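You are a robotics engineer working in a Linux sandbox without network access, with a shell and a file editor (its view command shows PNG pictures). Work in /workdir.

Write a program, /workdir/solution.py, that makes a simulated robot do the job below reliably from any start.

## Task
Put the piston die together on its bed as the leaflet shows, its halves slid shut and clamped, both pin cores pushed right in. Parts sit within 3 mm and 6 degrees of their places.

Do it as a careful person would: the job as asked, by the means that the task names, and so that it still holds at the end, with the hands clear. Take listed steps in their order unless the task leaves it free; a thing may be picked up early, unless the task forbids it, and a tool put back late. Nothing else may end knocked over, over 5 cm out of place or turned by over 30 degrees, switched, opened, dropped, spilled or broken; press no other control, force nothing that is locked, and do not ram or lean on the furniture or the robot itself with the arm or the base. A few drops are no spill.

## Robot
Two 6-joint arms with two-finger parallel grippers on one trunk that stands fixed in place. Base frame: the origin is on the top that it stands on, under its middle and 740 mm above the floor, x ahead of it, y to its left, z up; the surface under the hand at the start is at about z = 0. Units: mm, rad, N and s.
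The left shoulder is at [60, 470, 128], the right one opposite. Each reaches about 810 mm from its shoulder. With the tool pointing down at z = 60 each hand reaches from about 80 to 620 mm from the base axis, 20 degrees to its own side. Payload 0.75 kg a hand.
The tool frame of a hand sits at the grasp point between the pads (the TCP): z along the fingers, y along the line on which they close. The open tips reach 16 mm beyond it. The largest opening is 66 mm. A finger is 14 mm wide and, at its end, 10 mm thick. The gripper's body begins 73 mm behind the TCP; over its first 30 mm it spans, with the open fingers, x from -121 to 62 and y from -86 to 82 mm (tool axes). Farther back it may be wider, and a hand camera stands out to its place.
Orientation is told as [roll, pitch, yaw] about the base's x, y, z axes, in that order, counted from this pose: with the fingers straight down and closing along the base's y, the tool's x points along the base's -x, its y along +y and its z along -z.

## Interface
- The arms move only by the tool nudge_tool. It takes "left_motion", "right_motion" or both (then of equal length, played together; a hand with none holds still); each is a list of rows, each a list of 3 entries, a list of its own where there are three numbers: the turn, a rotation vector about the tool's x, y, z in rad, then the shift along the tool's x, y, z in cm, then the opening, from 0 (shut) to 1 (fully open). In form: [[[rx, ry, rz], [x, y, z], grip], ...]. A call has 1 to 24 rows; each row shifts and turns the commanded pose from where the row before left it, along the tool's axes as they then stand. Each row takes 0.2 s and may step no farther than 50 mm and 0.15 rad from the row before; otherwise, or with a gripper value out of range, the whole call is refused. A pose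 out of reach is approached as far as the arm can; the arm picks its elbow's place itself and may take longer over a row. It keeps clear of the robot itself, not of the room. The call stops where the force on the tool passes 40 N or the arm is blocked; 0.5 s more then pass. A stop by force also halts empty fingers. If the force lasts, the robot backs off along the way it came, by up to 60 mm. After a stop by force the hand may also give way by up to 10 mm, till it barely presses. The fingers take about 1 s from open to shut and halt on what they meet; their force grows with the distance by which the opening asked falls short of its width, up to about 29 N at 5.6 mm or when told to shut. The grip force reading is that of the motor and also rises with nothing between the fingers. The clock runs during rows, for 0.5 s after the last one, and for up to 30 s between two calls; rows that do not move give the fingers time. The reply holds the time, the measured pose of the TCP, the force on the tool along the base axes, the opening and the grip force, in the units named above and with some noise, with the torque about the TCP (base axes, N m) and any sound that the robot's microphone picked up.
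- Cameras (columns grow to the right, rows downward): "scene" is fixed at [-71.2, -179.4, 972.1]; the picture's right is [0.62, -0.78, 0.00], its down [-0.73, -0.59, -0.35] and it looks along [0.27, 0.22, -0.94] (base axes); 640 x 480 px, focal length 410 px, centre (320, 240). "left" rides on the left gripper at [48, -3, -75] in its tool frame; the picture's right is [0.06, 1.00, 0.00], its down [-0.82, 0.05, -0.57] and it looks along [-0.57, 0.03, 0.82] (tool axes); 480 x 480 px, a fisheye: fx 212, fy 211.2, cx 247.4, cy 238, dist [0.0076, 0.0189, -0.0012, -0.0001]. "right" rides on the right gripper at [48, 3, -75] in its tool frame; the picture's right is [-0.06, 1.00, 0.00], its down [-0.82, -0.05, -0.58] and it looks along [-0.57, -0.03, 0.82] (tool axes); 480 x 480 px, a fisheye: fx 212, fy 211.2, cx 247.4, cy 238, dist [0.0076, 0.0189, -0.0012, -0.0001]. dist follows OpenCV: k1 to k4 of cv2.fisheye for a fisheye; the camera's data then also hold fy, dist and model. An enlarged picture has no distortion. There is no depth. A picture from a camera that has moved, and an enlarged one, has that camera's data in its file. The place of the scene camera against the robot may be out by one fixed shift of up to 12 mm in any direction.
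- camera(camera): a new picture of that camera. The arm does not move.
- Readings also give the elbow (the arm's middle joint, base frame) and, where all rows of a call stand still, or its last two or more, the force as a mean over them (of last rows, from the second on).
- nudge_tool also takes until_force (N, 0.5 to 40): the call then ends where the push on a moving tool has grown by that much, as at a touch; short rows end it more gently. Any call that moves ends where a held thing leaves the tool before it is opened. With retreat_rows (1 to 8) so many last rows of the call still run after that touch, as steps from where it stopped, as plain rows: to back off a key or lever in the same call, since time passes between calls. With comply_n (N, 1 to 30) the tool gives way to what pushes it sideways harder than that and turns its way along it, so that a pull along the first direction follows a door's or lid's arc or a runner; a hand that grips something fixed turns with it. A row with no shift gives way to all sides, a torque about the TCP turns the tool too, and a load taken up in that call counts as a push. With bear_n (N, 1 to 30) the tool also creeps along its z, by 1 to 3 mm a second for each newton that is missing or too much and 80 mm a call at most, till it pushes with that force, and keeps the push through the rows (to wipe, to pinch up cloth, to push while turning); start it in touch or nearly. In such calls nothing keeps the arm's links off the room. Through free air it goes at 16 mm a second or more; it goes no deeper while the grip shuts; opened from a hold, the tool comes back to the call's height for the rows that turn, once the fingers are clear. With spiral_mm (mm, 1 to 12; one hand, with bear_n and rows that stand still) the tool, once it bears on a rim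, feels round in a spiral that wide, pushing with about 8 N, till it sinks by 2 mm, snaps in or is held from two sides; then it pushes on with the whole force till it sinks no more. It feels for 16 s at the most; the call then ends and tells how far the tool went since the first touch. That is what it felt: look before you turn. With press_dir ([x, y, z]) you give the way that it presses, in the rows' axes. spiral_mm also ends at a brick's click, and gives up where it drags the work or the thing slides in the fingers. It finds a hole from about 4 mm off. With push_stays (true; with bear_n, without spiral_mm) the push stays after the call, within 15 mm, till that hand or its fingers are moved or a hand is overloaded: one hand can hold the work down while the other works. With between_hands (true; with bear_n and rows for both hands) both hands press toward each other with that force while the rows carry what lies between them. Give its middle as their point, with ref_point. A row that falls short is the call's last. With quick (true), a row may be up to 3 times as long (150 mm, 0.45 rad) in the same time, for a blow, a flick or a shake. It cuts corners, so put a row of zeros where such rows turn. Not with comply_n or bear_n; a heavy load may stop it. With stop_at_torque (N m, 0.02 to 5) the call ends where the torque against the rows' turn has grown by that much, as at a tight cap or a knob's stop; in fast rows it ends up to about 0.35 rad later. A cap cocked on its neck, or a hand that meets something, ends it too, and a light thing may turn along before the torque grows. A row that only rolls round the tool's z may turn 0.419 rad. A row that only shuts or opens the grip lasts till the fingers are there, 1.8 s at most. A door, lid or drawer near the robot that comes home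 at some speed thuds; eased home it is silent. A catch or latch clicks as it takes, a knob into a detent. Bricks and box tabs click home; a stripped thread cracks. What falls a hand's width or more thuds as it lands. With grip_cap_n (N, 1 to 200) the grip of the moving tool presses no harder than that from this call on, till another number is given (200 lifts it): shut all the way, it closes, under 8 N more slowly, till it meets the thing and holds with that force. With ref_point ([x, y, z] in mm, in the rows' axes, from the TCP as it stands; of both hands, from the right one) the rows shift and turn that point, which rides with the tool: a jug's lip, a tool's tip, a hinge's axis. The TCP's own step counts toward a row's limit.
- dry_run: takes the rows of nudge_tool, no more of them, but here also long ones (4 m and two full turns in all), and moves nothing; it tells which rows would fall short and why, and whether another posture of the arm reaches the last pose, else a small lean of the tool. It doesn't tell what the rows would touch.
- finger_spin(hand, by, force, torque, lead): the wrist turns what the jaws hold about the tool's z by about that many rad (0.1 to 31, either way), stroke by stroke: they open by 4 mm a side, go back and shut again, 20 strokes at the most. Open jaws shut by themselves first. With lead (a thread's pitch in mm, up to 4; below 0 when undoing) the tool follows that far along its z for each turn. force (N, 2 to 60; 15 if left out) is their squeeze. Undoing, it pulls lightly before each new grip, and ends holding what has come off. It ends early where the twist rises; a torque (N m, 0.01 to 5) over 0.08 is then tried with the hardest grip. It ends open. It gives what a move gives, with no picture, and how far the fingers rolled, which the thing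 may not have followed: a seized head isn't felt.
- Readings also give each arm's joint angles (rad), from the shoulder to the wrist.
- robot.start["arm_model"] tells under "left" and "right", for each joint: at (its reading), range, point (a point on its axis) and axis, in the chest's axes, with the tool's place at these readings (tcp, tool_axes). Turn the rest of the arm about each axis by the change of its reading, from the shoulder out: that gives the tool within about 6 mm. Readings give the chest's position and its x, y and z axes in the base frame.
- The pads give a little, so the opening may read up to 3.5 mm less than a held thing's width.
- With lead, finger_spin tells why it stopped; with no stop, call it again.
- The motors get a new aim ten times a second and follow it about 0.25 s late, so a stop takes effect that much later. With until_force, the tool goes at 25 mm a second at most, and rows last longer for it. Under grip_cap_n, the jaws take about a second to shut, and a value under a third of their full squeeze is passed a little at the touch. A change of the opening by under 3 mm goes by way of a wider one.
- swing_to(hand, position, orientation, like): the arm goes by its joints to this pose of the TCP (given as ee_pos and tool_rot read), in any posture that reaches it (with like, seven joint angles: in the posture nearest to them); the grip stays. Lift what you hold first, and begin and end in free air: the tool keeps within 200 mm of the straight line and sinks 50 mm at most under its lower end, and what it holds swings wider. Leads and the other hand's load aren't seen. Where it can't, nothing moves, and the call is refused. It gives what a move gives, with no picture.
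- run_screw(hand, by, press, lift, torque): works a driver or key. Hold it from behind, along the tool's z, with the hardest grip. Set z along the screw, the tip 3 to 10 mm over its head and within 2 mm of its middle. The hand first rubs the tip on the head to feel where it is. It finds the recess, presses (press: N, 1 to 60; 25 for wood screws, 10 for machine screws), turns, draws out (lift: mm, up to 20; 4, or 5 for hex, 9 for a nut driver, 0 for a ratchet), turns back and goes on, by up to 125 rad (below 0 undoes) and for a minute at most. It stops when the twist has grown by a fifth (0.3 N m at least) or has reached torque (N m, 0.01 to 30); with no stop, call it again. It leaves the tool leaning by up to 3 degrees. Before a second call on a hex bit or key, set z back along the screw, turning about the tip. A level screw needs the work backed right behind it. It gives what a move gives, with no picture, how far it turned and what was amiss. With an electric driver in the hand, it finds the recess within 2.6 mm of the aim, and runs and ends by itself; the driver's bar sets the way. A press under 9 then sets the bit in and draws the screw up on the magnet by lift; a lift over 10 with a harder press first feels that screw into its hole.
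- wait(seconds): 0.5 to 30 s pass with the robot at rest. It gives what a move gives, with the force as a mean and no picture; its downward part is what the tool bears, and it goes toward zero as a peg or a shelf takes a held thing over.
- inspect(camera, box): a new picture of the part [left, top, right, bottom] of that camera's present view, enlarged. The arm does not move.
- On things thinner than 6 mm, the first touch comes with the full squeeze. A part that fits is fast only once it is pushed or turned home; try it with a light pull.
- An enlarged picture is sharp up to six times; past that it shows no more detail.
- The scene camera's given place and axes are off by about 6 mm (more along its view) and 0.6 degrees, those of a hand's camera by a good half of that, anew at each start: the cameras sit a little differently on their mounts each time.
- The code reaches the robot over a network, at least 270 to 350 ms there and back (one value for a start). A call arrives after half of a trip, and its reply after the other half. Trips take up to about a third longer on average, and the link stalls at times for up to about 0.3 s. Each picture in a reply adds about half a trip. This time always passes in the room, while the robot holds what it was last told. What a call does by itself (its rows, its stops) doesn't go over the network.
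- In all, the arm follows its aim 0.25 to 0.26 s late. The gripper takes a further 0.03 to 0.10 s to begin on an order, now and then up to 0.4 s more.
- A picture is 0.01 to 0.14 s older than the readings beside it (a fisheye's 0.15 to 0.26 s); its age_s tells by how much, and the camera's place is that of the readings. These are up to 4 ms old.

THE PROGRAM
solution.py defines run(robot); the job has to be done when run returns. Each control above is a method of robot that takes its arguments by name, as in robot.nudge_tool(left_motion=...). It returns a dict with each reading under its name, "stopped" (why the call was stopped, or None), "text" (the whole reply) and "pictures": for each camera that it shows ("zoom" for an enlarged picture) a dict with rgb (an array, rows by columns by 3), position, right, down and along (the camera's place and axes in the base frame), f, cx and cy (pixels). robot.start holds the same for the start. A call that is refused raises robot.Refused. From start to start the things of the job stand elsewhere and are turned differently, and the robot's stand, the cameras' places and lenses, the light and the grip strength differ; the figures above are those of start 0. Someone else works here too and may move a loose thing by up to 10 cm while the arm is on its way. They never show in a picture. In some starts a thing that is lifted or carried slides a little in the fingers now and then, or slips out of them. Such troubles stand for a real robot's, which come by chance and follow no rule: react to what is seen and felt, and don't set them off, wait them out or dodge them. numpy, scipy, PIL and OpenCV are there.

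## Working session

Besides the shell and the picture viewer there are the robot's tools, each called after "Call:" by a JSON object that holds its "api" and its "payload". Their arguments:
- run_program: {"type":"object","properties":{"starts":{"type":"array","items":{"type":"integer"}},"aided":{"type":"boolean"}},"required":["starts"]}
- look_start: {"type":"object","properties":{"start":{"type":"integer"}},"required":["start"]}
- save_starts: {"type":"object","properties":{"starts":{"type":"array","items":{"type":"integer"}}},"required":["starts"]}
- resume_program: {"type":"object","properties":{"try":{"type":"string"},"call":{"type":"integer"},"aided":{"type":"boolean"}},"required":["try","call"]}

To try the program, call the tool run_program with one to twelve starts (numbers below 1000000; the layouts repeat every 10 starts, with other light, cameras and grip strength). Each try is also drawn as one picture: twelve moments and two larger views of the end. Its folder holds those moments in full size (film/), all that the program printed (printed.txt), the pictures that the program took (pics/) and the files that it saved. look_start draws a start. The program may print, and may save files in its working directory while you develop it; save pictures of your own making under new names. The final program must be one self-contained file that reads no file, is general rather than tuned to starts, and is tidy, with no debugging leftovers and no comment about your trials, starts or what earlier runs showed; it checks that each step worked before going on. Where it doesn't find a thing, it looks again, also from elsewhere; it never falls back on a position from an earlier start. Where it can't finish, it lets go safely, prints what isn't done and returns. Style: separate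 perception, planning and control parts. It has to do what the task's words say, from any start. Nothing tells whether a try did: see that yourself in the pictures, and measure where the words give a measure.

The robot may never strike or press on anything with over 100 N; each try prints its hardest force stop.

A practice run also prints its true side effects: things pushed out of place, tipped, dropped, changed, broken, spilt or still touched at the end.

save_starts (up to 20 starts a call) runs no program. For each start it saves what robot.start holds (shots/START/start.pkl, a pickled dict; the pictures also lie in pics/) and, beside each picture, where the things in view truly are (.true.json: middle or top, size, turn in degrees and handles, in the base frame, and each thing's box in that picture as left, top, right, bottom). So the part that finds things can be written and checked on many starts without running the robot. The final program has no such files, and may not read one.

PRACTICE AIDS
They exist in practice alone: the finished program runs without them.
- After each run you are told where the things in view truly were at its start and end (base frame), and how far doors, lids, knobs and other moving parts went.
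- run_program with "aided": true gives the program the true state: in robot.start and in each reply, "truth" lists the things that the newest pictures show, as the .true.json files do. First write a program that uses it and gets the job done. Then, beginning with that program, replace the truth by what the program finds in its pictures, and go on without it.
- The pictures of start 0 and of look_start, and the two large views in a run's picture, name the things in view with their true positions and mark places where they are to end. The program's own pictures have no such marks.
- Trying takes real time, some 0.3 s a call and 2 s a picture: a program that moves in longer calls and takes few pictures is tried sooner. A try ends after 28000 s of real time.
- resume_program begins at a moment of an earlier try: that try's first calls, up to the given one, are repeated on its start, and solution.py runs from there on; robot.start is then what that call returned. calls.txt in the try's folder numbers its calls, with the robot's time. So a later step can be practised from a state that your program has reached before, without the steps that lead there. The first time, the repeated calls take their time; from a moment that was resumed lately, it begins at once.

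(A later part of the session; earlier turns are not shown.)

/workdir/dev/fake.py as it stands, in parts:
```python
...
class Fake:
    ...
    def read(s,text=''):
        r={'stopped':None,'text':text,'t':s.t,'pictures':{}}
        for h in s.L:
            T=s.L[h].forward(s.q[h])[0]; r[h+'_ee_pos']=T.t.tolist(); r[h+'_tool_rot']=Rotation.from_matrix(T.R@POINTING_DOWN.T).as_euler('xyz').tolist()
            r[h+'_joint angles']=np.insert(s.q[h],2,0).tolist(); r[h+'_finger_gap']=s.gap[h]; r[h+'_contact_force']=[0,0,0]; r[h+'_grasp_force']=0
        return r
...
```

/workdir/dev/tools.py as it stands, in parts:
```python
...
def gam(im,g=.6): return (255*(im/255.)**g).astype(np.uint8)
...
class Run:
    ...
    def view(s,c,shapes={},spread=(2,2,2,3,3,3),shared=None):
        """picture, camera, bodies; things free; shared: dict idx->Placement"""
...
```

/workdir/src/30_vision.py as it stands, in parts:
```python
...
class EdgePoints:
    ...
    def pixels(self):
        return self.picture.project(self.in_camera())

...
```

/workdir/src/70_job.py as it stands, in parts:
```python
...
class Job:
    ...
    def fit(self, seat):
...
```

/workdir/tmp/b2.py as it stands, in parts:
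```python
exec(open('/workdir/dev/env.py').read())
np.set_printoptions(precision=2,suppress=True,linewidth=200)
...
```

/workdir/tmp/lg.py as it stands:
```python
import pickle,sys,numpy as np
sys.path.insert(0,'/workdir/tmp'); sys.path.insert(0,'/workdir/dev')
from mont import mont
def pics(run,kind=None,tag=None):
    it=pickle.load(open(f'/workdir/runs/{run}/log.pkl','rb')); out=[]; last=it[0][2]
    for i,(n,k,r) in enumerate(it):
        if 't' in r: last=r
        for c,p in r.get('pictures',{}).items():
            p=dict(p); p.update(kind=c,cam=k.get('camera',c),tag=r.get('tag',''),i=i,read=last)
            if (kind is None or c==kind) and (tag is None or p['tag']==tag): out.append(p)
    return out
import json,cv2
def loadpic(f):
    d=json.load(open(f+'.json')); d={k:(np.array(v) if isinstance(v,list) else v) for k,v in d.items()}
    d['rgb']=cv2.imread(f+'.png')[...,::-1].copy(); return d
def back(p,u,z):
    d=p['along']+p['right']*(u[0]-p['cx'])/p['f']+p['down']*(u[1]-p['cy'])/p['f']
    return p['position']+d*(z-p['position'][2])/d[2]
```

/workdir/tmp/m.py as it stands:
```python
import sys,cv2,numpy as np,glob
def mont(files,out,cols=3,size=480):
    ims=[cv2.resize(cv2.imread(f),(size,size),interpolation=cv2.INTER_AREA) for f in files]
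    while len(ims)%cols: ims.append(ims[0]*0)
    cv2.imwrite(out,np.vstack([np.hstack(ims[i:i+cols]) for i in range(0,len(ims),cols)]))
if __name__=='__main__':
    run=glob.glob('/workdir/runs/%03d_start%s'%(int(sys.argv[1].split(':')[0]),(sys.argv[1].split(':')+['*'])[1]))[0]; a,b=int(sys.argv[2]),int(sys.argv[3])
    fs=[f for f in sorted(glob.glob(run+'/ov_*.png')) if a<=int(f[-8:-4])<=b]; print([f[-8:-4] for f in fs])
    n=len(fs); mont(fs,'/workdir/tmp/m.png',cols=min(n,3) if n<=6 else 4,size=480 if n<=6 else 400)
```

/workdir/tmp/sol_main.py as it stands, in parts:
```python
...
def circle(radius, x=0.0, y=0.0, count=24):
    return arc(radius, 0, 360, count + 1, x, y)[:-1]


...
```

Call:
{"api": "run_program", "payload": {"starts": [9]}}

```text
start 9: the program ran to its end; ended at 349 s after 154 calls; force stops 0; side effects: none; picture: runs/021_start9/film.png
truly, at the start (base frame, mm): side core middle [275.0, 371.0, 28.0], turned 90.0 degrees; side core middle [275.0, 269.0, 28.0], turned -90.0 degrees; wedge core middle [275.0, 320.0, 28.0], turned -90.0 degrees; left die half middle [181.0, 186.0, 24.0], turned -81.0 degrees; die clamp middle [11.0, 130.0, 17.0], turned -71.0 degrees; pin core middle [170.0, 286.0, 15.0], turned 0.0 degrees; dowel middle [206.0, -385.0, 19.0], turned -90.0 degrees; right die half middle [211.0, -169.0, 24.0], turned -81.0 degrees; die clamp middle [89.0, 276.0, 17.0], turned -67.0 degrees; pin core middle [170.0, -286.0, 15.0], turned 180.0 degrees; dowel middle [254.0, -385.0, 19.0], turned -90.0 degrees; ring insert middle [14.0, 276.0, 5.0], turned -119.0 degrees; crown die middle [316.0, -291.0, 12.0], turned -115.0 degrees; feeder sleeve middle [70.0, -37.0, 18.0], turned -101.0 degrees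; foam filter middle [75.0, -228.0, 9.0], turned -90.0 degrees; pouring cup middle [11.0, -238.0, 20.0], turned -77.0 degrees
truly, at the end (base frame, mm): side core middle [210.0, 12.0, 35.0], turned 90.0 degrees; side core middle [210.0, -12.0, 35.0], turned -90.0 degrees; wedge core middle [210.0, 0.0, 35.0], turned 90.0 degrees; left die half middle [197.0, 22.0, 46.0], turned -90.0 degrees; die clamp middle [11.0, 130.0, 17.0], turned -71.0 degrees; pin core middle [170.0, 286.0, 15.0], turned 0.0 degrees; dowel middle [206.0, -385.0, 19.0], turned -90.0 degrees; right die half middle [122.0, -177.0, 24.0], turned -83.0 degrees; die clamp middle [89.0, 276.0, 17.0], turned -67.0 degrees; pin core middle [170.0, -286.0, 15.0], turned 180.0 degrees; dowel middle [254.0, -385.0, 19.0], turned -90.0 degrees; ring insert middle [14.0, 276.0, 5.0], turned -119.0 degrees; crown die middle [316.0, -291.0, 12.0], turned -115.0 degrees; feeder sleeve middle [70.0, -37.0, 18.0], turned -101.0 degrees; foam filter middle [75.0, -228.0, 9.0], turned -90.0 degrees; pouring cup middle [11.0, -238.0, 20.0], turned -77.0 degrees
0
  [96] line 10.55 [ 1.58 -0.9  -0.  ] 0.52
  [98] line 7.63 [ 1.26 -1.56 -0.  ] 0.37
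  [100] line 4.74 [ 0.23 -0.76 -0.  ] 0.27
  [102] line 3.31 [-0.15 -0.01  0.  ] 0.12
  [103] feed 43.80 [ 0.07 -0.13 -0.  ] [ 0.4 -1.8  0.7]
  [104] feed 39.41 [0.05 0.3  0.  ] [ 0.8 -1.9  0. ]
  [105] feed 31.91 [ 0.46  0.   -0.  ] [ 0.2 -1.   1.3]
  [106] feed 24.20 [0.25 0.53 0.  ] [-0.1 -1.4  1.2]
  [107] feed 17.19 [0.17 0.08 0.  ] [ 0.9 -0.8  0.6]
  [108] feed 12.67 [ 0.11 -0.86 -0.  ] [-0.1 -0.9  2.4]
  [109] feed 9.77 [-0.08 -0.98 -0.  ] [ 0.7 -2.8  0.9]
  [110] feed 2.36 [-0.09 -0.65 -0.  ] [-1.2 -1.3  1.1]
  [111] feed -0.05 [-0.19 -0.76 -0.  ] [-0.1 -0.3  7.4]
  [112] feed -0.05 [-0.08 -1.06 -0.  ] [-1.1 -0.1 10.2]
  [113] held True  [-0.38 -0.12 -0.22] [ 0.68 -1.92 -0.2 ] 37.0
  [113] fed 1.49 [ 0.07 -2.51 -0.  ]
  [118] done False [-0.13  0.67  0.53]
== 3 left half at call 118 t=272 wall=388 cpu=85 inrobot={'swing_to': 2.2, 'nudge_tool': 188.1, 'camera': 35.6, 'dry_run': 25.5, 'inspect': 52.9}
  [119] grasp left 3.99 [-0.98 -0.19  0.  ] [-1.   -0.04  0.  ]
  [126] at grasp [-0.12  0.66 -0.13]
  [133] held True  [ 0.31 -0.13 -0.08] [-0.4   0.07  2.18] 10.6
  [135] line 9.36 [ 0.76 -0.43 -0.  ] 0.36
  [137] line 5.14 [0.12 0.32 0.  ] 0.31
  [138] feed 6.73 [-0.21 -0.56 -0.  ] [ 1. -1. -5.]
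  [139] feed 4.27 [-0.15 -0.59 -0.  ] [-1.   0.1 -6.1]
  [140] feed -0.53 [ 0.03 -1.18 -0.  ] [0.2 0.  1.7]
  [141] feed -0.53 [ 0.05 -1.28 -0.  ] [-0.8  2.6  6.9]
  [142] fed -0.48 [-0.13 -1.11 -0.  ]
  [145] slid [-0.49  0.5   0.9 ] [-3.8 11.6 -3.9]
  [150] done True [-0.39  0.82  0.43]
== 4 right half at call 150 t=334 wall=493 cpu=96 inrobot={'swing_to': 2.2, 'nudge_tool': 248.4, 'camera': 42.9, 'dry_run': 29.4, 'inspect': 74.8}
  [152] grasp right 3.68 [-0.98 -0.19 -0.  ] [-1.   -0.04  0.  ]
Traceback (most recent call last):
  File "solution.py", line 1975, in run
    print(f'== {n} {seat.label} at call {_calls()} t={_L.now():.0f} wall={_time.time()-w0:.0f} cpu={_time.process_time():.0f} inrobot={_L.wall}'); robot.tag=seat.label; job.fit(seat)
                                                                                                                                                                         ~~~~~~~^^^^^^
  File "solution.py", line 1891, in fit
    hand.pick(thing, grasp)
    ~~~~~~~~~^^^^^^^^^^^^^^
  File "solution.py", line 1683, in pick
    raise Trouble(f"the {thing.name} isn't where it was")
<run_path>.Trouble: the right half isn't where it was
```

Call:
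{"api": "run_program", "payload": {"starts": [1]}}

```text
start 1: the program ran to its end; ended at 852 s after 412 calls; force stops 0; side effects: die pin is still touched; picture: runs/022_start1/film.png
truly, at the start (base frame, mm): side core middle [275.0, 371.0, 28.0], turned 90.0 degrees; side core middle [275.0, 269.0, 28.0], turned -90.0 degrees; wedge core middle [275.0, 320.0, 28.0], turned -90.0 degrees; left die half middle [304.0, 185.0, 24.0], turned -96.0 degrees; die clamp middle [52.0, 81.0, 17.0], turned -101.0 degrees; pin core middle [170.0, 286.0, 15.0], turned 0.0 degrees; dowel middle [206.0, -385.0, 19.0], turned -90.0 degrees; right die half middle [333.0, -164.0, 24.0], turned -102.0 degrees; die clamp middle [-8.0, 141.0, 17.0], turned -90.0 degrees; pin core middle [170.0, -286.0, 15.0], turned 180.0 degrees; dowel middle [254.0, -385.0, 19.0], turned -90.0 degrees; ring insert middle [103.0, 224.0, 5.0], turned -122.0 degrees; crown die middle [355.0, -307.0, 12.0], turned -54.0 degrees; feeder sleeve middle [26.0, -114.0, 18.0], turned -111.0 degrees; foam filter middle [130.0, -162.0, 9.0], turned -69.0 degrees; pouring cup middle [14.0, -309.0, 20.0], turned -88.0 degrees
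truly, at the end (base frame, mm): side core middle [210.0, 12.0, 35.0], turned 90.0 degrees; side core middle [210.0, -12.0, 35.0], turned -90.0 degrees; wedge core middle [210.0, 0.0, 35.0], turned 90.0 degrees; left die half middle [197.0, 22.0, 46.0], turned -90.0 degrees; die clamp middle [261.0, 1.0, 67.0], turned -90.0 degrees; pin core middle [210.0, 40.0, 42.0], turned 147.0 degrees; dowel middle [206.0, -385.0, 19.0], turned -90.0 degrees; right die half middle [197.0, -22.0, 46.0], turned -90.0 degrees; die clamp middle [132.0, 0.0, 67.0], turned -90.0 degrees; pin core middle [211.0, -78.0, 39.0], turned 6.0 degrees; dowel middle [254.0, -385.0, 19.0], turned -90.0 degrees; ring insert middle [103.0, 224.0, 5.0], turned -122.0 degrees; crown die middle [355.0, -307.0, 12.0], turned -54.0 degrees; feeder sleeve middle [26.0, -114.0, 18.0], turned -111.0 degrees; foam filter middle [130.0, -162.0, 9.0], turned -69.0 degrees; pouring cup middle [14.0, -309.0, 20.0], turned -88.0 degrees
.03 -1.11] [ -4.1 -12.5   3.1]
  [359] fed 23.77 [ 0.4   0.02 -0.6 ]
  [361] held True  [ 0.04 -0.03  0.13] [-0.01 -1.3  -0.02] 20.4
  [363] line 7.49 [ 0.17  0.01 -0.27] 0.75
  [365] line 4.90 [0.11 0.   0.6 ] 0.30
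  [367] line 3.62 [ 0.3   0.01 -0.04] 0.07
  [368] feed 24.39 [-0.46 -0.02  0.22] [-0.8 -4.4 -0.8]
  [369] feed 23.18 [-0.54 -0.02  0.2 ] [ -3.6 -12.1   3.6]
  [370] feed 23.02 [-0.46 -0.02 -0.03] [ -3.2 -12.    3.5]
  [371] feed 22.74 [-0.38 -0.02 -0.52] [ -3.5 -13.4   3.2]
  [372] held True slip [0.13 0.05 0.17] [-0.27 -3.51  0.13] 20.4
  [372] fed 23.15 [-0.3  -0.01  1.79]
  [376] line 6.10 [-0.06 -0.    0.53] 0.34
  [377] feed 24.53 [1.14 0.05 1.18] [-1.8 -5.5 -1.2]
  [378] feed 24.12 [1.16 0.05 0.86] [-2.9 -8.4  0.9]
  [379] feed 23.97 [1.13 0.05 0.3 ] [-3.2 -9.4  4.3]
  [380] held True  [ 0.04 -0.05  0.08] [ 0.06 -1.19 -0.19] 20.4
  [380] fed 23.89 [0.72 0.03 1.21]
  [384] line 10.62 [-0.07 -0.    0.62] 1.26
  [386] line 5.76 [-0.87 -0.04  0.16] 0.40
  [388] line 2.56 [-0.79 -0.04  0.33] 0.25
  [390] line 2.69 [0.64 0.03 0.46] 0.06
  [392] line 3.09 [0.17 0.01 0.44] 0.20
  [393] feed 25.48 [-0.36 -0.02 -1.17] [ 0.1 -4.1  0.9]
  [394] feed 25.23 [-0.32 -0.01 -1.02] [ -3.5 -11.1   3.2]
  [395] feed 24.61 [ 0.21  0.01 -1.58] [ -3.  -10.3   5.7]
  [396] fed 24.53 [-0.07 -0.   -0.78]
  [398] held True slip [-0.14  0.    1.06] [-0.15 -3.47  0.07] 20.4
  [400] line 8.53 [-0.66 -0.03  0.89] 0.27
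  [402] line 4.85 [-0.02 -0.    0.67] 0.20
  [404] line 3.76 [-0.9  -0.04  0.25] 0.26
  [406] line 3.55 [-0.03 -0.    0.46] 0.06
  [407] feed 24.58 [0.73 0.03 1.29] [-1.3 -3.8 -1.3]
  [408] feed 23.43 [0.9  0.04 0.95] [-2.2 -9.1  1.9]
  [409] feed 23.05 [0.42 0.02 0.31] [ -4.2 -15.    3.8]
  [410] held True  [ 0.2  -0.01 -0.11] [-0.07 -1.42  0.2 ] 20.4
  [410] fed 22.85 [0.34 0.02 1.29]
Traceback (most recent call last):
  File "solution.py", line 1975, in run
    print(f'== {n} {seat.label} at call {_calls()} t={_L.now():.0f} wall={_time.time()-w0:.0f} cpu={_time.process_time():.0f} inrobot={_L.wall}'); robot.tag=seat.label; job.fit(seat)
                                                                                                                                                                         ~~~~~~~^^^^^^
  File "solution.py", line 1892, in fit
    hand.insert(seat, grasp)
    ~~~~~~~~~~~^^^^^^^^^^^^^
  File "solution.py", line 1785, in insert
    raise Trouble(f"the {seat.name} doesn't go in")
<run_path>.Trouble: the pin core doesn't go in
```

```bash
cd /workdir && ls -la --time-style=full-iso runs/021*/ck0.pkl runs/022*/ck0.pkl runs/021*/log.pkl runs/022*/log.pkl
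```

```text
-rw-r--r-- 1 agent agent  49804223 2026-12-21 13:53:11.141934215 +0000 runs/021_start9/ck0.pkl
-rw-r--r-- 1 agent agent  39917226 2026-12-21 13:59:54.561948119 +0000 runs/021_start9/log.pkl
-rw-r--r-- 1 agent agent  49804223 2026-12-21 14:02:24.833953298 +0000 runs/022_start1/ck0.pkl
-rw-r--r-- 1 agent agent 110169402 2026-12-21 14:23:18.901996519 +0000 runs/022_start1/log.pkl
```

```bash
cd /workdir && cat runs/022_start1/printed.txt | cut -c1-150 | sed 's/  */ /g' | head -215
```

```text
survey: [] [207.94 -6.09 -0. ] 2.790957998774151
== 0 right side core at call 16 t=50 wall=98 cpu=51 inrobot={'swing_to': 2.2, 'nudge_tool': 33.0, 'camera': 13.9}
 [17] grasp left 2.93 [1. 0.04 0. ] [ 1. 0.05 -0. ]
 [25] at grasp [-0.5 -0.22 -0.67]
 [27] held True [-0.15 -0.08 0.73] [0.48 1.28 0.03] 10.6
 [34] line 8.94 [0.57 0.32 0. ] 0.56
 [36] line 4.20 [-0.17 0.46 0. ] 0.01
 [37] feed 12.54 [ 1.23 0.16 -0. ] [ 0.2 -0.6 1. ]
 [38] feed 8.33 [ 1.16 0.23 -0. ] [ 0.6 -1.1 0.8]
 [39] feed 2.24 [ 0.86 -0.01 -0. ] [0. 1. 7.5]
 [40] feed 2.10 [ 0.78 -0.22 -0. ] [-0.1 4.1 7.5]
 [41] feed 2.03 [ 0.66 -0.32 -0. ] [ 0. 3.6 12.8]
 [42] fed 1.69 [ 1.42 0.15 -0. ]
 [47] done True [1.25 0.37 1.49]
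== 1 left side core at call 47 t=132 wall=179 cpu=60 inrobot={'swing_to': 2.2, 'nudge_tool': 69.5, 'camera': 19.7, 'dry_run': 16.5, 'inspect': 13.9}
 [48] grasp left 8.77 [-1. -0.05 0. ] [-1. -0.05 0. ]
 [56] at grasp [ 0.05 -1.03 -0.6 ]
 [58] held True [-0.23 0.14 0.36] [-0.63 1.07 0.02] 10.4
 [65] line 7.52 [ 0.11 -1.06 -0. ] 0.16
 [67] line 6.28 [ 0.25 -0.47 -0. ] 0.43
 [68] feed 16.84 [ 0.69 0.04 -0. ] [-1. 0. 14.3]
 [69] feed 16.88 [ 0.87 -0.29 -0. ] [-0.7 2.2 10.4]
 [70] feed 16.64 [ 1.24 -1.58 -0. ] [-0.3 0.8 13.3]
 [71] fed 16.58 [ 1.51 -0.94 -0. ]
 [75] line 9.18 [0.02 2.01 0. ] 0.14
 [77] line 6.57 [1.32 0.36 0. ] 0.95
 [79] line 4.91 [0.46 0.33 0. ] 1.12
 [80] feed 13.28 [-1.02 -0.04 0. ] [ 2.3 -6. -1.6]
 [81] feed 7.89 [-1.32 -0.09 0. ] [-3. 3.7 -1.8]
 [82] feed 2.06 [-1.3 -0.54 -0. ] [-1.6 4.2 3. ]
 [83] feed 1.09 [-1.31 -0.44 -0. ] [-5.1 8.2 8.1]
 [84] fed 0.94 [-1.08 -0.35 -0. ]
 [89] done True [1.38 0.53 1.79]
== 2 wedge core at call 89 t=209 wall=298 cpu=72 inrobot={'swing_to': 2.2, 'nudge_tool': 137.7, 'camera': 26.9, 'dry_run': 18.8, 'inspect': 43.8}
 [90] grasp left 4.91 [ 0.03 -1. 0.02] [-0.05 1. 0. ]
 [97] at grasp [ 0.49 -0.61 0.57]
 [105] held True [-0.13 0.09 0.55] [-0.25 0.02 -0.05] 37.1
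 [107] line 9.34 [ 1.64 -2.05 -0. ] 0.92
 [109] line 5.58 [ 0.63 -0.49 -0. ] 0.36
 [111] line 1.90 [-0.42 2.16 0. ] 0.73
 [113] line 1.61 [-0.55 2.06 0. ] 0.58
 [115] line 0.73 [-1. -1.01 -0. ] 0.51
 [117] line 0.25 [-0.18 -0.29 -0. ] 0.23
 [118] feed 42.75 [-0.44 0.52 0. ] [ 1. -0.8 0.6]
 [119] feed 40.08 [ 0.12 -0.1 -0. ] [ 1.4 -0.5 0.7]
 [120] feed 33.30 [-0.85 -0.76 -0. ] [1.3 0. 0.6]
 [121] feed 26.82 [ 0.12 -0.36 -0. ] [ 0.1 -0.9 1.3]
 [122] feed 21.42 [-0.9 -0.25 -0. ] [-0.1 -0.7 0.5]
 [123] feed 14.90 [ 0.04 -0.28 -0. ] [ 1.5 -1.4 0.7]
 [124] feed 12.70 [-0.96 -0.22 0. ] [ 0.8 -1. 1.3]
 [125] feed 9.75 [-0.18 -0.98 -0. ] [ 1.3 -2.6 0.7]
 [126] feed 4.69 [-0.1 -0.7 -0. ] [-0.1 -1.2 1.4]
 [127] feed 1.00 [-0.01 -0.87 -0. ] [-0.2 -1.1 1.8]
 [128] feed -0.10 [-0.1 -1.07 -0. ] [-0.4 -0.9 3.1]
 [129] held True [-0.35 -0.12 -0.29] [ 0.88 -1.67 -0.46] 37.1
 [129] fed -0.09 [ 0.01 -2.17 -0. ]
 [134] done False [-0.18 0.43 0.46]
== 3 left half at call 134 t=294 wall=410 cpu=85 inrobot={'swing_to': 2.2, 'nudge_tool': 204.8, 'camera': 32.9, 'dry_run': 21.7, 'inspect': 66.6}
 [135] grasp left 3.64 [-1. 0.05 0. ] [-1. -0.05 0. ]
 [142] at grasp [1.28 0.18 0.13]
 [144] held True [0.36 0.33 0.26] [0.01 0.05 0.15] 11.3
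 [149] held True [ 0.43 -0.15 0.12] [-0.71 -0.36 2.9 ] 10.9
 [151] line 9.53 [0.04 0.6 0. ] 0.21
 [153] line 5.83 [0.11 0.29 0. ] 0.21
 [154] feed 5.34 [-0.03 -0.02 -0. ] [-0.3 -0.5 -5.2]
 [155] feed 1.54 [0.06 0.28 0. ] [-0.5 0. -4.7]
 [156] feed -0.85 [ 0.22 -0.63 -0. ] [-1. -0.4 1.9]
 [157] feed -0.93 [ 0.35 -0.96 -0. ] [-0.2 0.2 6.9]
 [158] fed -0.69 [ 0.24 -0.78 -0. ]
 [161] slid [-0.58 0.65 0.65] [-2.8 9.6 -5.5]
 [166] done True [-0.92 1.01 0.55]
== 4 right half at call 166 t=356 wall=495 cpu=96 inrobot={'swing_to': 2.2, 'nudge_tool': 251.8, 'camera': 39.1, 'dry_run': 24.4, 'inspect': 85.4}
 [168] grasp right 3.82 [-0.99 0.16 -0. ] [-1. -0.05 0. ]
 [175] at grasp [-0.53 -0.59 0.54]
 [177] look failed
 [182] held True [ 0.14 0.03 -0.11] [ 0.28 -0.04 -1.26] 10.5
 [184] line 7.24 [-0.07 0.19 0. ] 0.58
 [186] line 4.72 [ 0.65 0.14 -0. ] 0.52
 [188] line 3.99 [-0.54 -0.22 -0. ] 0.32
 [189] feed 5.37 [-0. -0.93 -0. ] [-0.4 1.2 -5.2]
 [190] feed 1.43 [ 0.33 -0.48 -0. ] [ 0.3 1.2 -4.9]
 [191] feed -0.70 [ 0.01 -0.17 -0. ] [-0.5 -1.3 0.1]
 [192] feed -0.77 [ 0.01 -0.06 -0. ] [-2.2 -3.2 2.5]
 [193] fed -0.58 [-0.18 -0.38 -0. ]
 [196] slid [-0.03 0.36 0.36] [-2.8 -9.1 -5.8]
 [201] done True [-0.37 0.49 0.52]
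== 5 far clamp at call 201 t=427 wall=603 cpu=111 inrobot={'swing_to': 2.2, 'nudge_tool': 316.5, 'camera': 46.0, 'dry_run': 24.9, 'inspect': 105.6}
 [203] grasp left 9.83 [-0.1 -1. 0. ] [ 0.04 -1. 0. ]
 [211] at grasp [-0.31 0.13 0.33]
 [220] line 10.79 [ 0.18 -1.91 0. ] 0.86
 [222] line 7.63 [ 0.14 -1.07 0. ] 0.46
 [224] line 4.66 [ 0.83 -0.42 0. ] 0.19
 [226] line 1.64 [0.36 0.12 0. ] 0.35
 [227] feed 16.19 [0.84 0.27 0. ] [ 0.4 -1.8 1.1]
 [228] feed 13.08 [ 0.39 -0.24 0. ] [ 0.8 -1.3 1. ]
 [229] feed 4.21 [-0.48 -0.2 0. ] [ 1. -0.9 1. ]
 [230] feed 0.40 [-0.44 -0.41 0. ] [-1.4 1.8 5.9]
 [231] feed 0.40 [-0.33 -0.48 0. ] [-0.3 1.5 8.2]
 [232] fed 0.16 [-0.25 0.15 0. ]
 [237] done True [0.98 0.53 0.45]
== 6 near clamp at call 237 t=506 wall=703 cpu=131 inrobot={'swing_to': 2.2, 'nudge_tool': 370.8, 'camera': 52.1, 'dry_run': 25.7, 'inspect': 123.5}
 [238] grasp left 4.06 [-1. -0.03 0. ] [-1. -0.04 0. ]
 [246] at grasp [0.3 0.2 0.18]
 [248] look failed
 [248] held True [0.39 0.19 0.41] [-0.05 0.45 -0.35] 29.1
 [255] line 7.36 [0.18 1.28 0. ] 0.14
 [257] line 6.42 [0.28 0.97 0. ] 0.20
 [259] line 4.47 [0.25 0.56 0. ] 0.20
 [261] line 1.56 [-0.51 0.45 0. ] 0.24
 [263] line -0.04 [-0.1 -0.36 0. ] 0.26
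 [264] feed 15.43 [-0.24 0.38 0. ] [0.6 0.7 0.6]
 [265] feed 11.10 [-1.12 0.71 0. ] [-0.5 -0.6 0.8]
 [266] feed 4.40 [-1.28 0.1 0. ] [ 0.2 -0.3 -0.2]
 [267] feed -0.80 [-1.36 0.31 -0. ] [ 0.2 -1.1 6.2]
 [268] feed -0.80 [-1.37 0.23 -0. ] [-0.3 1.3 6.7]
 [269] fed -0.35 [-1.16 0.23 0. ]
 [274] done True [0.49 1.39 0.53]
== 7 left pin core at call 274 t=585 wall=837 cpu=154 inrobot={'swing_to': 2.2, 'nudge_tool': 443.9, 'camera': 59.6, 'dry_run': 31.4, 'inspect': 148.8
 [275] grasp left 7.77 [-0.02 1. 0.01] [-0.05 1. 0. ]
 [283] at grasp [ 0.43 -0.37 0.06]
 [292] line 9.50 [-0.06 -0. -0.77] 0.56
 [294] line 5.20 [0.52 0.02 0.19] 0.30
 [295] feed 24.43 [-0.37 -0.02 1.2 ] [-1.5 4.2 -1. ]
 [296] feed 23.56 [-0.05 -0. 1.08] [-2.3 7.8 1.2]
 [297] feed 17.93 [-0.09 -0. 1.17] [-0.3 3.9 -0.1]
 [298] feed 10.75 [-0.26 -0.01 1.1 ] [-2.2 4.2 -0.6]
 [299] feed 3.91 [-0.33 -0.01 1.62] [-2.6 6.4 1.1]
 [300] feed 0.61 [-0.39 -0.02 1.28] [-2.8 6.7 1.8]
 [301] feed 0.49 [-0.5 -0.02 1.09] [-3.4 12.2 3.6]
 [302] held True [ 0.18 -0.18 -0.51] [-0.09 -1.24 0.1 ] 20.6
 [302] fed 0.57 [-0.45 -0.02 2.86]
 [307] done True [0.11 0.7 1.14]
== 8 right pin core at call 307 t=657 wall=956 cpu=173 inrobot={'swing_to': 2.2, 'nudge_tool': 510.8, 'camera': 66.5, 'dry_run': 39.8, 'inspect': 164.
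 [309] grasp right 7.36 [ 0.07 -1. 0.01] [ 0.04 -1. 0. ]
 [316] at grasp [0.45 0.31 0.03]
 [325] line 9.21 [-0.09 -0. 0.03] 0.40
 [327] line 4.48 [0.53 0.02 0.95] 0.20
 [329] line 3.84 [0.51 0.02 0.66] 0.20
 [331] line 3.31 [0.56 0.02 0.5 ] 0.26
 [333] line 2.07 [-0.71 -0.03 0.25] 0.19
 [335] line 1.62 [-0.77 -0.03 0.31] 0.30
 [337] line 1.15 [-0.58 -0.02 0.16] 0.37
 [338] feed 24.24 [0.75 0.03 0.39] [-1.4 -5.2 1.7]
 [339] feed 23.40 [ 0.83 0.03 -0.47] [-2.5 -9.3 3.9]
 [340] feed 23.36 [ 0.84 0.04 -1.52] [ -3.7 -11.9 2.2]
 [341] held True [0.06 0.04 0.2 ] [ 0.01 -3.67 -0.31] 20.9
 [341] fed 23.51 [0.4 0.02 0.61]
 [345] line 6.43 [0.83 0.04 0.91] 0.04
 [347] line 4.81 [ 1.23 0.05 -0.21] 0.23
 [349] line 4.68 [ 0.98 0.04 -0.52] 0.03
 [351] line 3.00 [ 0.9 0.04 -0.42] 0.16
 [353] line 2.54 [ 0.9 0.04 -0.25] 0.17
 [355] line 2.08 [0.22 0.01 0.03] 0.24
 [356] feed 24.92 [ 0.28 0.01 -0.71] [-1.6 -3.6 -0.8]
 [357] feed 24.14 [ 0.57 0.02 -0.06] [-1.6 -8.1 0.3]
 [358] feed 23.63 [ 0.68 0.03 -1.11] [ -4.1 -12.5 3.1]
 [359] fed 23.77 [ 0.4 0.02 -0.6 ]
 [361] held True [ 0.04 -0.03 0.13] [-0.01 -1.3 -0.02] 20.4
 [363] line 7.49 [ 0.17 0.01 -0.27] 0.75
 [365] line 4.90 [0.11 0. 0.6 ] 0.30
 [367] line 3.62 [ 0.3 0.01 -0.04] 0.07
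 [368] feed 24.39 [-0.46 -0.02 0.22] [-0.8 -4.4 -0.8]
 [369] feed 23.18 [-0.54 -0.02 0.2 ] [ -3.6 -12.1 3.6]
 [370] feed 23.02 [-0.46 -0.02 -0.03] [ -3.2 -12. 3.5]
 [371] feed 22.74 [-0.38 -0.02 -0.52] [ -3.5 -13.4 3.2]
 [372] held True slip [0.13 0.05 0.17] [-0.27 -3.51 0.13] 20.4
 [372] fed 23.15 [-0.3 -0.01 1.79]
 [376] line 6.10 [-0.06 -0. 0.53] 0.34
 [377] feed 24.53 [1.14 0.05 1.18] [-1.8 -5.5 -1.2]
 [378] feed 24.12 [1.16 0.05 0.86] [-2.9 -8.4 0.9]
 [379] feed 23.97 [1.13 0.05 0.3 ] [-3.2 -9.4 4.3]
 [380] held True [ 0.04 -0.05 0.08] [ 0.06 -1.19 -0.19] 20.4
 [380] fed 23.89 [0.72 0.03 1.21]
 [384] line 10.62 [-0.07 -0. 0.62] 1.26
 [386] line 5.76 [-0.87 -0.04 0.16] 0.40
 [388] line 2.56 [-0.79 -0.04 0.33] 0.25
 [390] line 2.69 [0.64 0.03 0.46] 0.06
 [392] line 3.09 [0.17 0.01 0.44] 0.20
 [393] feed 25.48 [-0.36 -0.02 -1.17] [ 0.1 -4.1 0.9]
 [394] feed 25.23 [-0.32 -0.01 -1.02] [ -3.5 -11.1 3.2]
 [395] feed 24.61 [ 0.21 0.01 -1.58] [ -3. -10.3 5.7]
 [396] fed 24.53 [-0.07 -0. -0.78]
 [398] held True slip [-0.14 0. 1.06] [-0.15 -3.47 0.07] 20.4
 [400] line 8.53 [-0.66 -0.03 0.89] 0.27
 [402] line 4.85 [-0.02 -0. 0.67] 0.20
 [404] line 3.76 [-0.9 -0.04 0.25] 0.26
 [406] line 3.55 [-0.03 -0. 0.46] 0.06
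 [407] feed 24.58 [0.73 0.03 1.29] [-1.3 -3.8 -1.3]
 [408] feed 23.43 [0.9 0.04 0.95] [-2.2 -9.1 1.9]
 [409] feed 23.05 [0.42 0.02 0.31] [ -4.2 -15. 3.8]
 [410] held True [ 0.2 -0.01 -0.11] [-0.07 -1.42 0.2 ] 20.4
 [410] fed 22.85 [0.34 0.02 1.29]
Traceback (most recent call last):
 File "solution.py", line 1975, in run
 print(f'== {n} {seat.label} at call {_calls()} t={_L.now():.0f} wall={_time.time()-w0:.0f} cpu={_time.process_time():.0f} inrobot={_L.wall}'); rob
 
 File "solution.py", line 1892, in fit
 hand.insert(seat, grasp)
 ~~~~~~~~~~~^^^^^^^^^^^^^
 File "solution.py", line 1785, in insert
 raise Trouble(f"the {seat.name} doesn't go in")
<run_path>.Trouble: the pin core doesn't go in
```

```bash
cd /workdir && head -c 900 shots/1/pics/000_left.true.json; echo; python tmp/m.py 22 336 372
```

```text
{"time_s": 0.0, "things": [{"name": "side core", "centre": [275.0, 371.0, 28.0], "size": [11.0, 36.0, 46.0], "yaw": 90.0, "tilt": 0, "foot_top_z": [5.0, 51.0], "box": [165, 38, 189, 68]}, {"name": "side core", "centre": [275.0, 269.0, 28.0], "size": [11.0, 36.0, 46.0], "yaw": -90.0, "tilt": 0, "foot_top_z": [5.0, 51.0], "box": [99, 44, 133, 80]}, {"name": "wedge core", "centre": [275.0, 320.0, 28.0], "size": [12.0, 38.0, 46.0], "yaw": -90.0, "tilt": 0, "foot_top_z": [5.0, 51.0], "box": [127, 39, 160, 75]}, {"name": "left die half", "centre": [304.0, 185.0, 24.0], "size": [44.0, 150.0, 48.0], "yaw": -96.0, "tilt": 0, "foot_top_z": [0.0, 48.0], "box": [25, 22, 128, 150]}, {"name": "die clamp", "centre": [52.0, 81.0, 17.0], "size": [30.0, 16.0, 34.0], "yaw": -101.0, "tilt": 0, "foot_top_z": [0.0, 34.0]}, {"name": "pin core", "centre": [170.0, 286.0, 15.0], "size": [22.0, 22.0, 44.0], "yaw":
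['0337', '0341', '0343', '0345', '0347', '0349', '0351', '0353', '0355', '0359', '0361', '0363', '0365', '0367', '0372']
```

View /workdir/tmp/m.png

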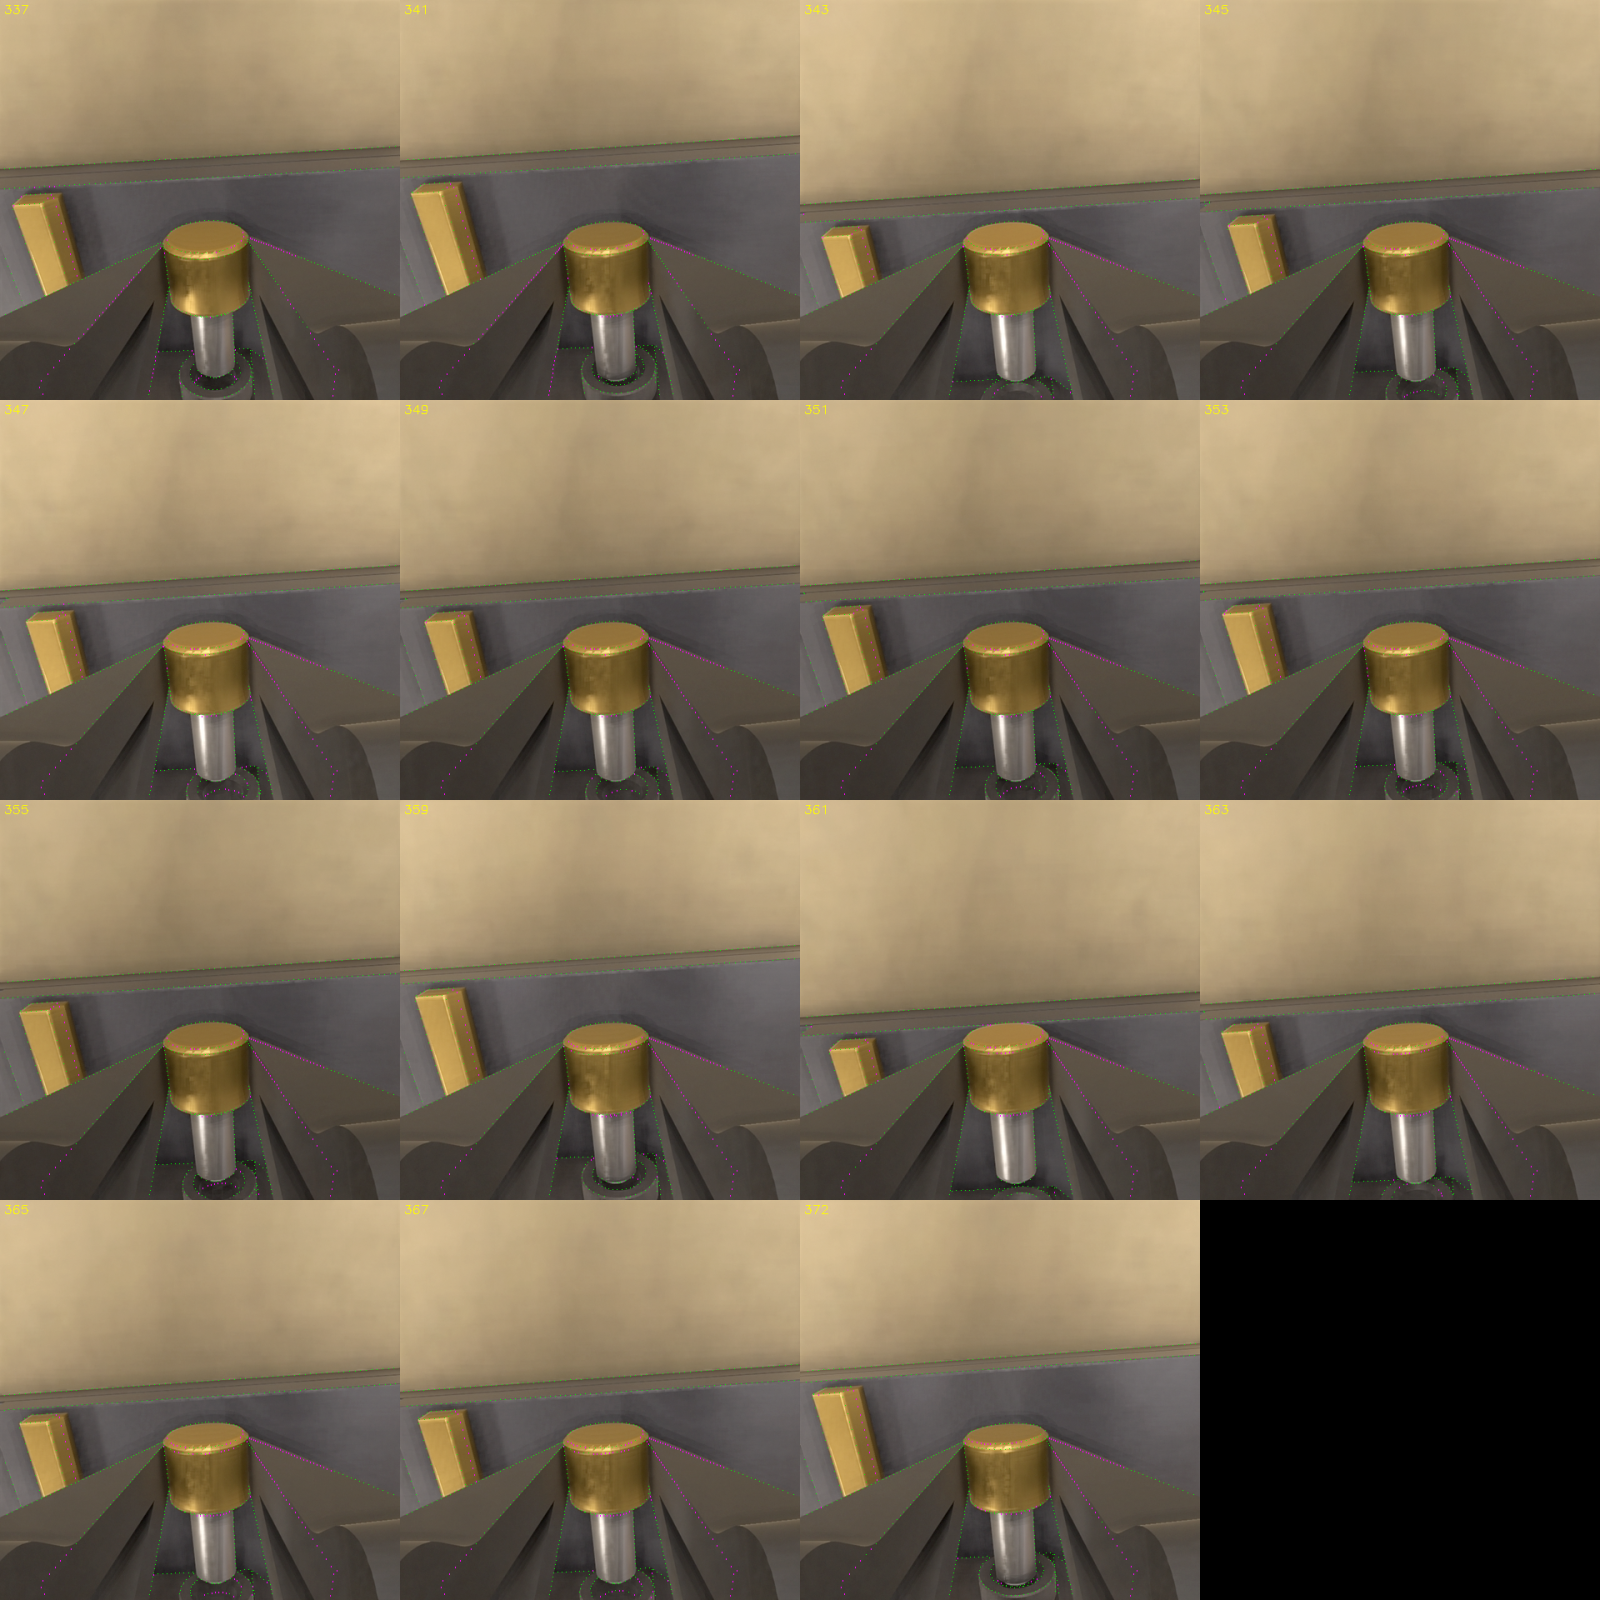

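```bash
cd /workdir && cat dev/tools.py dev/env.py; ls runs/022_start1/ov_* | sed 's/.*ov_0*//; s/.png//' | tr '\n' ' '
```

```text
import sys,glob,inspect as _i
sys.path.insert(0,'/workdir/tmp')
from lg import pics,loadpic,mont
np.set_printoptions(precision=2,suppress=True,linewidth=170)
def campose(d):
    R=np.array([d['right'],d['down'],d['along']]).T; u,_,v=np.linalg.svd(R); return Pose(d['position'],u@v)
def overlay(ps,scale=1,crop=None):
    im=np.ascontiguousarray(cv2.resize(ps.picture.rgb,None,fx=scale,fy=scale,interpolation=cv2.INTER_CUBIC))
    hit=((ps.trust>0.1)&(np.abs(ps.misses())<1.3)).any(1) if hasattr(ps,'trust') and len(ps) else np.zeros(len(ps),bool)
    for u,h in zip(ps.pixels(),hit):
        x,y=np.rint((u+.5)*scale-.5).astype(int); im[max(y,0):y+(2 if scale>1 else 1),max(x,0):x+(2 if scale>1 else 1)]=(0,255,0) if h else (255,0,255)
    if crop: im=im[crop[1]*scale:crop[3]*scale,crop[0]*scale:crop[2]*scale]
    return im
def aim(picture,camera,bodies,reach):
    ps=EdgePoints(picture,camera,bodies); sh=best_shift(ps,reach); c=ps.pixels().mean(0)
    a,b=picture.rays([c,c+sh]); camera.pose=Pose(camera.pose.t,camera.pose.R@turn(np.cross(b,a))); return sh
class Shape:
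    def __init__(s,fn,free=None,fixed=(),**kw):
        s.fn=fn; s.p={k:float(v.default) for k,v in _i.signature(fn).parameters.items()}; s.p.update(kw); s.p0=dict(s.p)
        s.free=[k for k in (free if free is not None else s.p) if k not in fixed]; s.users=[]; s.build()
    def build(s):
        s.mesh=Mesh(s.fn(**s.p))
        for b in s.users: b.mesh=s.mesh
    def body(s,pl,**k): b=Body(s.mesh,pl,**k); s.users.append(b); return b
def shapefit(views,shapes,reaches=(6,4,3,3),spacing=4,sig=2.0):
    for reach in reaches:
        sets=[EdgePoints(*v,spacing) for v in views]; sets=[p for p in sets if len(p)]
        for p in sets: p.search(reach)
        D={}
        for s in shapes:
            for k in s.free:
                m=Mesh(s.fn(**{**s.p,k:s.p[k]+.002}))
                D[s,k]=(m.points-s.mesh.points)/.002 if m.points.shape==s.mesh.points.shape else print('topology',k) or s.mesh.points*0
        keys=list(D); delta=np.zeros(len(keys)); dl=[]
        for p in sets:
            d=np.zeros((len(keys),len(p),3))
            for j,(s,k) in enumerate(keys):
                for n,b in enumerate(p.bodies):
                    if b in s.users:
                        o=p.owner==n; e=s.mesh.edges[p.edge[o]]; f=p.fraction[o][:,None]; d[j,o]=D[s,k][e[:,0]]*(1-f)+D[s,k][e[:,1]]*f
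            dl.append(d)
        for blur in np.geomspace(reach/2,max(.8,reach/8),5):
            terms=[(p.slopes(),*p.pull(blur)) for p in sets]
            free=list({pl:None for sl,_,_ in terms for pl in sl}); n=6*len(free); N=n+len(keys); A=np.zeros((N,N)); v=np.zeros(N)
            for p,d,(sl,w,way) in zip(sets,dl,terms):
                J=np.zeros((len(p),N))
                for pl,b in sl.items(): i=free.index(pl)*6; J[:,i:i+6]=b
                seen=p.in_camera(); here=p.picture.project(seen)
                g=np.stack([((p.picture.project(seen+.01*a)-here)*p.normal).sum(1) for a in np.eye(3)],1)*100@p.camera.pose.R.T
                for m in np.unique(p.owner): g[p.owner==m]=g[p.owner==m]@p.bodies[m].pose.R
                J[:,n:]=(d*g).sum(2).T; w=w/max(blur,1)**2
                A+=J.T@(J*w[:,None]); v+=J.T@(w*way)
            for i,pl in enumerate(free): A[6*i:6*i+6,6*i:6*i+6]+=pl.information; v[6*i:6*i+6]+=pl.information@pl.prior.minus(pl.pose)
            for j,(s,k) in enumerate(keys): A[n+j,n+j]+=sig**-2; v[n+j]+=(s.p0[k]-s.p[k]-delta[j])/sig**2
            C=np.linalg.inv(A); st=C@v
            for i,pl in enumerate(free): pl.pose=pl.pose.stepped(st[6*i:6*i+6])
            delta+=st[n:]
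            for p,d in zip(sets,dl): p.local=p.local+np.einsum('j,jnk->nk',st[n:],d)
        for j,(s,k) in enumerate(keys): s.p[k]+=delta[j]
        for s in shapes: s.build()
    sd=np.sqrt(np.diag(C))[n:]
    for s in shapes: print(s.fn.__name__,', '.join(f'{k}={s.p[k]:.2f}'+('?' if sd[j]>.25 else '') for j,(t,k) in enumerate(keys) if t is s))
    return sets
def mosaic(run,scale=5):
    Z=pics(run,'zoom','mosaic'); S=[p for p in pics(run,'scene')][-1]
    im=cv2.resize(S['rgb'],None,fx=scale,fy=scale,interpolation=cv2.INTER_CUBIC)
    for z in Z:
        x0=int(round(S['cx']*scale-z['cx'])); y0=int(round(S['cy']*scale-z['cy'])); im[y0:y0+480,x0:x0+640]=z['rgb']
    d=dict(S); d.update(rgb=im,f=Z[0]['f'],cx=S['cx']*scale,cy=S['cy']*scale); return d
def crop(d,P,half,cam=None,out=480):
    pc=Picture({**d,'rgb':d['rgb'][:8,:8]}); cam=cam or campose(d); q=cam.inverse(np.array([P],float)); u=pc.project(q)[0]; h=half*d['f']/q[0,2]
    s=out/(2*h); M=np.array([[s,0,-s*(u[0]-h)],[0,s,-s*(u[1]-h)]]); return cv2.warpAffine(d['rgb'],M,(out,out),flags=cv2.INTER_CUBIC)
def gam(im,g=.6): return (255*(im/255.)**g).astype(np.uint8)
def tool(s,h): return Pose(s[h+'_ee_pos'],Rotation.from_euler('xyz',s[h+'_tool_rot']).as_matrix()@np.diag([-1.,1,-1]))
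def fingers(FS,gap,pl,matched=True):
    out=[]
    for m in (Pose(),MIRROR):
        o=m@Pose([0,gap/2,0]); out+=[FS.body(pl,offset=o,matched=matched),Body(KN,pl,False,o)]
    return out+[Body(PALM,pl,False)]
import pickle
class Run:
    def __init__(s,n,start="*"):
        s.dir=glob.glob(f"/workdir/runs/{n:03d}_start{start}")[0]; s.log=pickle.load(open(s.dir+'/log.pkl','rb')); s.states=pickle.load(open(s.dir+'/states.pkl','rb'))
    def picture(s,c):
        st=s.states[c]; d=list(s.log[st['i']][2]['pictures'].values())[0]
        return Picture(d,Picture(s.log[0][2]['pictures'][st['hand']]).table,'zoom' not in s.log[st['i']][2]['pictures'])
    def view(s,c,shapes={},spread=(2,2,2,3,3,3),shared=None):
        """picture, camera, bodies; things free; shared: dict idx->Placement"""
        st=s.states[c]; cam=Placement(Pose(*st['cam']),(2,2,2,1,1,1)); out=[]
        def mk(name,pl,**k): return shapes[name].body(pl,**k) if name in shapes else Body(KINDS[name].mesh,pl,**k)
        for idx,name,p,_ in st['things']:
            pl=Placement(Pose(*p),None if name=='bed' else FIXED if name in SEATS else spread)
            if shared is not None: pl=shared.setdefault(idx,pl)
            out.append(mk(name,pl))
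        if st['held']: out.append(mk(st['held'][0],Placement(Pose(*st['held'][1]),spread)))
        return s.picture(c),cam,out+gripper_bodies(cam,cam.pose.inverse@Pose(*st['tool']),st['gap'])
def sheet(sets,cols=4,size=440,g=.7):
    ims=[]
    for p in sets:
        q=copy.copy(p); q.picture=copy.copy(p.picture); q.picture.rgb=gam(p.picture.rgb,g); im=overlay(q,1); ims.append(im if im.shape[0]==im.shape[1]==size else cv2.resize(im[:,(im.shape[1]-im.shape[0])//2:][:,:im.shape[0]],(size,size),interpolation=cv2.INTER_AREA))
    while len(ims)%cols: ims.append(ims[0]*0)
    cv2.imwrite('/workdir/tmp/m.png',np.vstack([np.hstack(ims[i:i+cols]) for i in range(0,len(ims),cols)])[...,::-1])
import glob
for f in sorted(glob.glob('/workdir/src/*.py'))+['/workdir/dev/tools.py']: exec(compile(open(f).read(),f,'exec'))
5 7 9 12 14 16 20 22 24 27 31 32 34 36 42 46 47 51 53 55 58 62 63 65 67 71 73 75 77 79 84 88 89 92 94 96 99 104 105 107 109 111 113 115 117 129 133 134 137 139 141 144 148 149 151 153 158 161 165 166 170 172 174 177 181 182 184 186 188 193 196 200 201 206 208 210 213 217 218 220 222 224 226 232 236 237 241 243 245 248 252 253 255 257 259 261 263 269 273 274 278 280 282 285 289 290 292 294 302 306 307 311 313 315 318 322 323 325 327 329 331 333 335 337 341 343 345 347 349 351 353 355 359 361 363 365 367 372 374 376 380 382 384 386 388 390 392 396 398 400 402 404 406 410 412 
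```

```bash
cd /workdir && cat > tmp/v.py <<'P'
# v.py RUN[:start] calls... : raw + dotted overlay, enlarged 
import sys; exec(open('/workdir/dev/env.py').read())
a=sys.argv[1].split(':'); R=Run(int(a[0]),*(a[1:])); ims=[]
for c in sys.argv[2:]:
    c,*cr=map(int,c.split(',')); x,y,s=cr or (0,0,480)
    v=R.view(c)
    for b in v[2]: b.placement.information=None
    v[1].information=None
    ps=fit([v],(3,),7)[0]; k=640/s
    im=cv2.resize(gam(v[0].rgb,.65)[y:y+s,x:x+s],(640,640),interpolation=cv2.INTER_CUBIC)
    for u in ps.pixels(): cv2.circle(im,tuple(np.rint((u+.5-[x,y])*k-.5).astype(int).tolist()),1,(0,255,0),-1)
    cv2.putText(im,str(c),(4,16),0,.5,(255,255,0),1); ims.append(im)
n=min(len(ims),2 if len(ims)<=4 else 3)
while len(ims)%n: ims.append(ims[0]*0)
cv2.imwrite('/workdir/tmp/m.png',np.vstack([np.hstack(ims[i:i+n]) for i in range(0,len(ims),n)])[...,::-1])
P
python tmp/v.py 22 36,110,60,280 46,110,60,280 67,110,60,280 133,110,60,280
```

```text
(no output)
```

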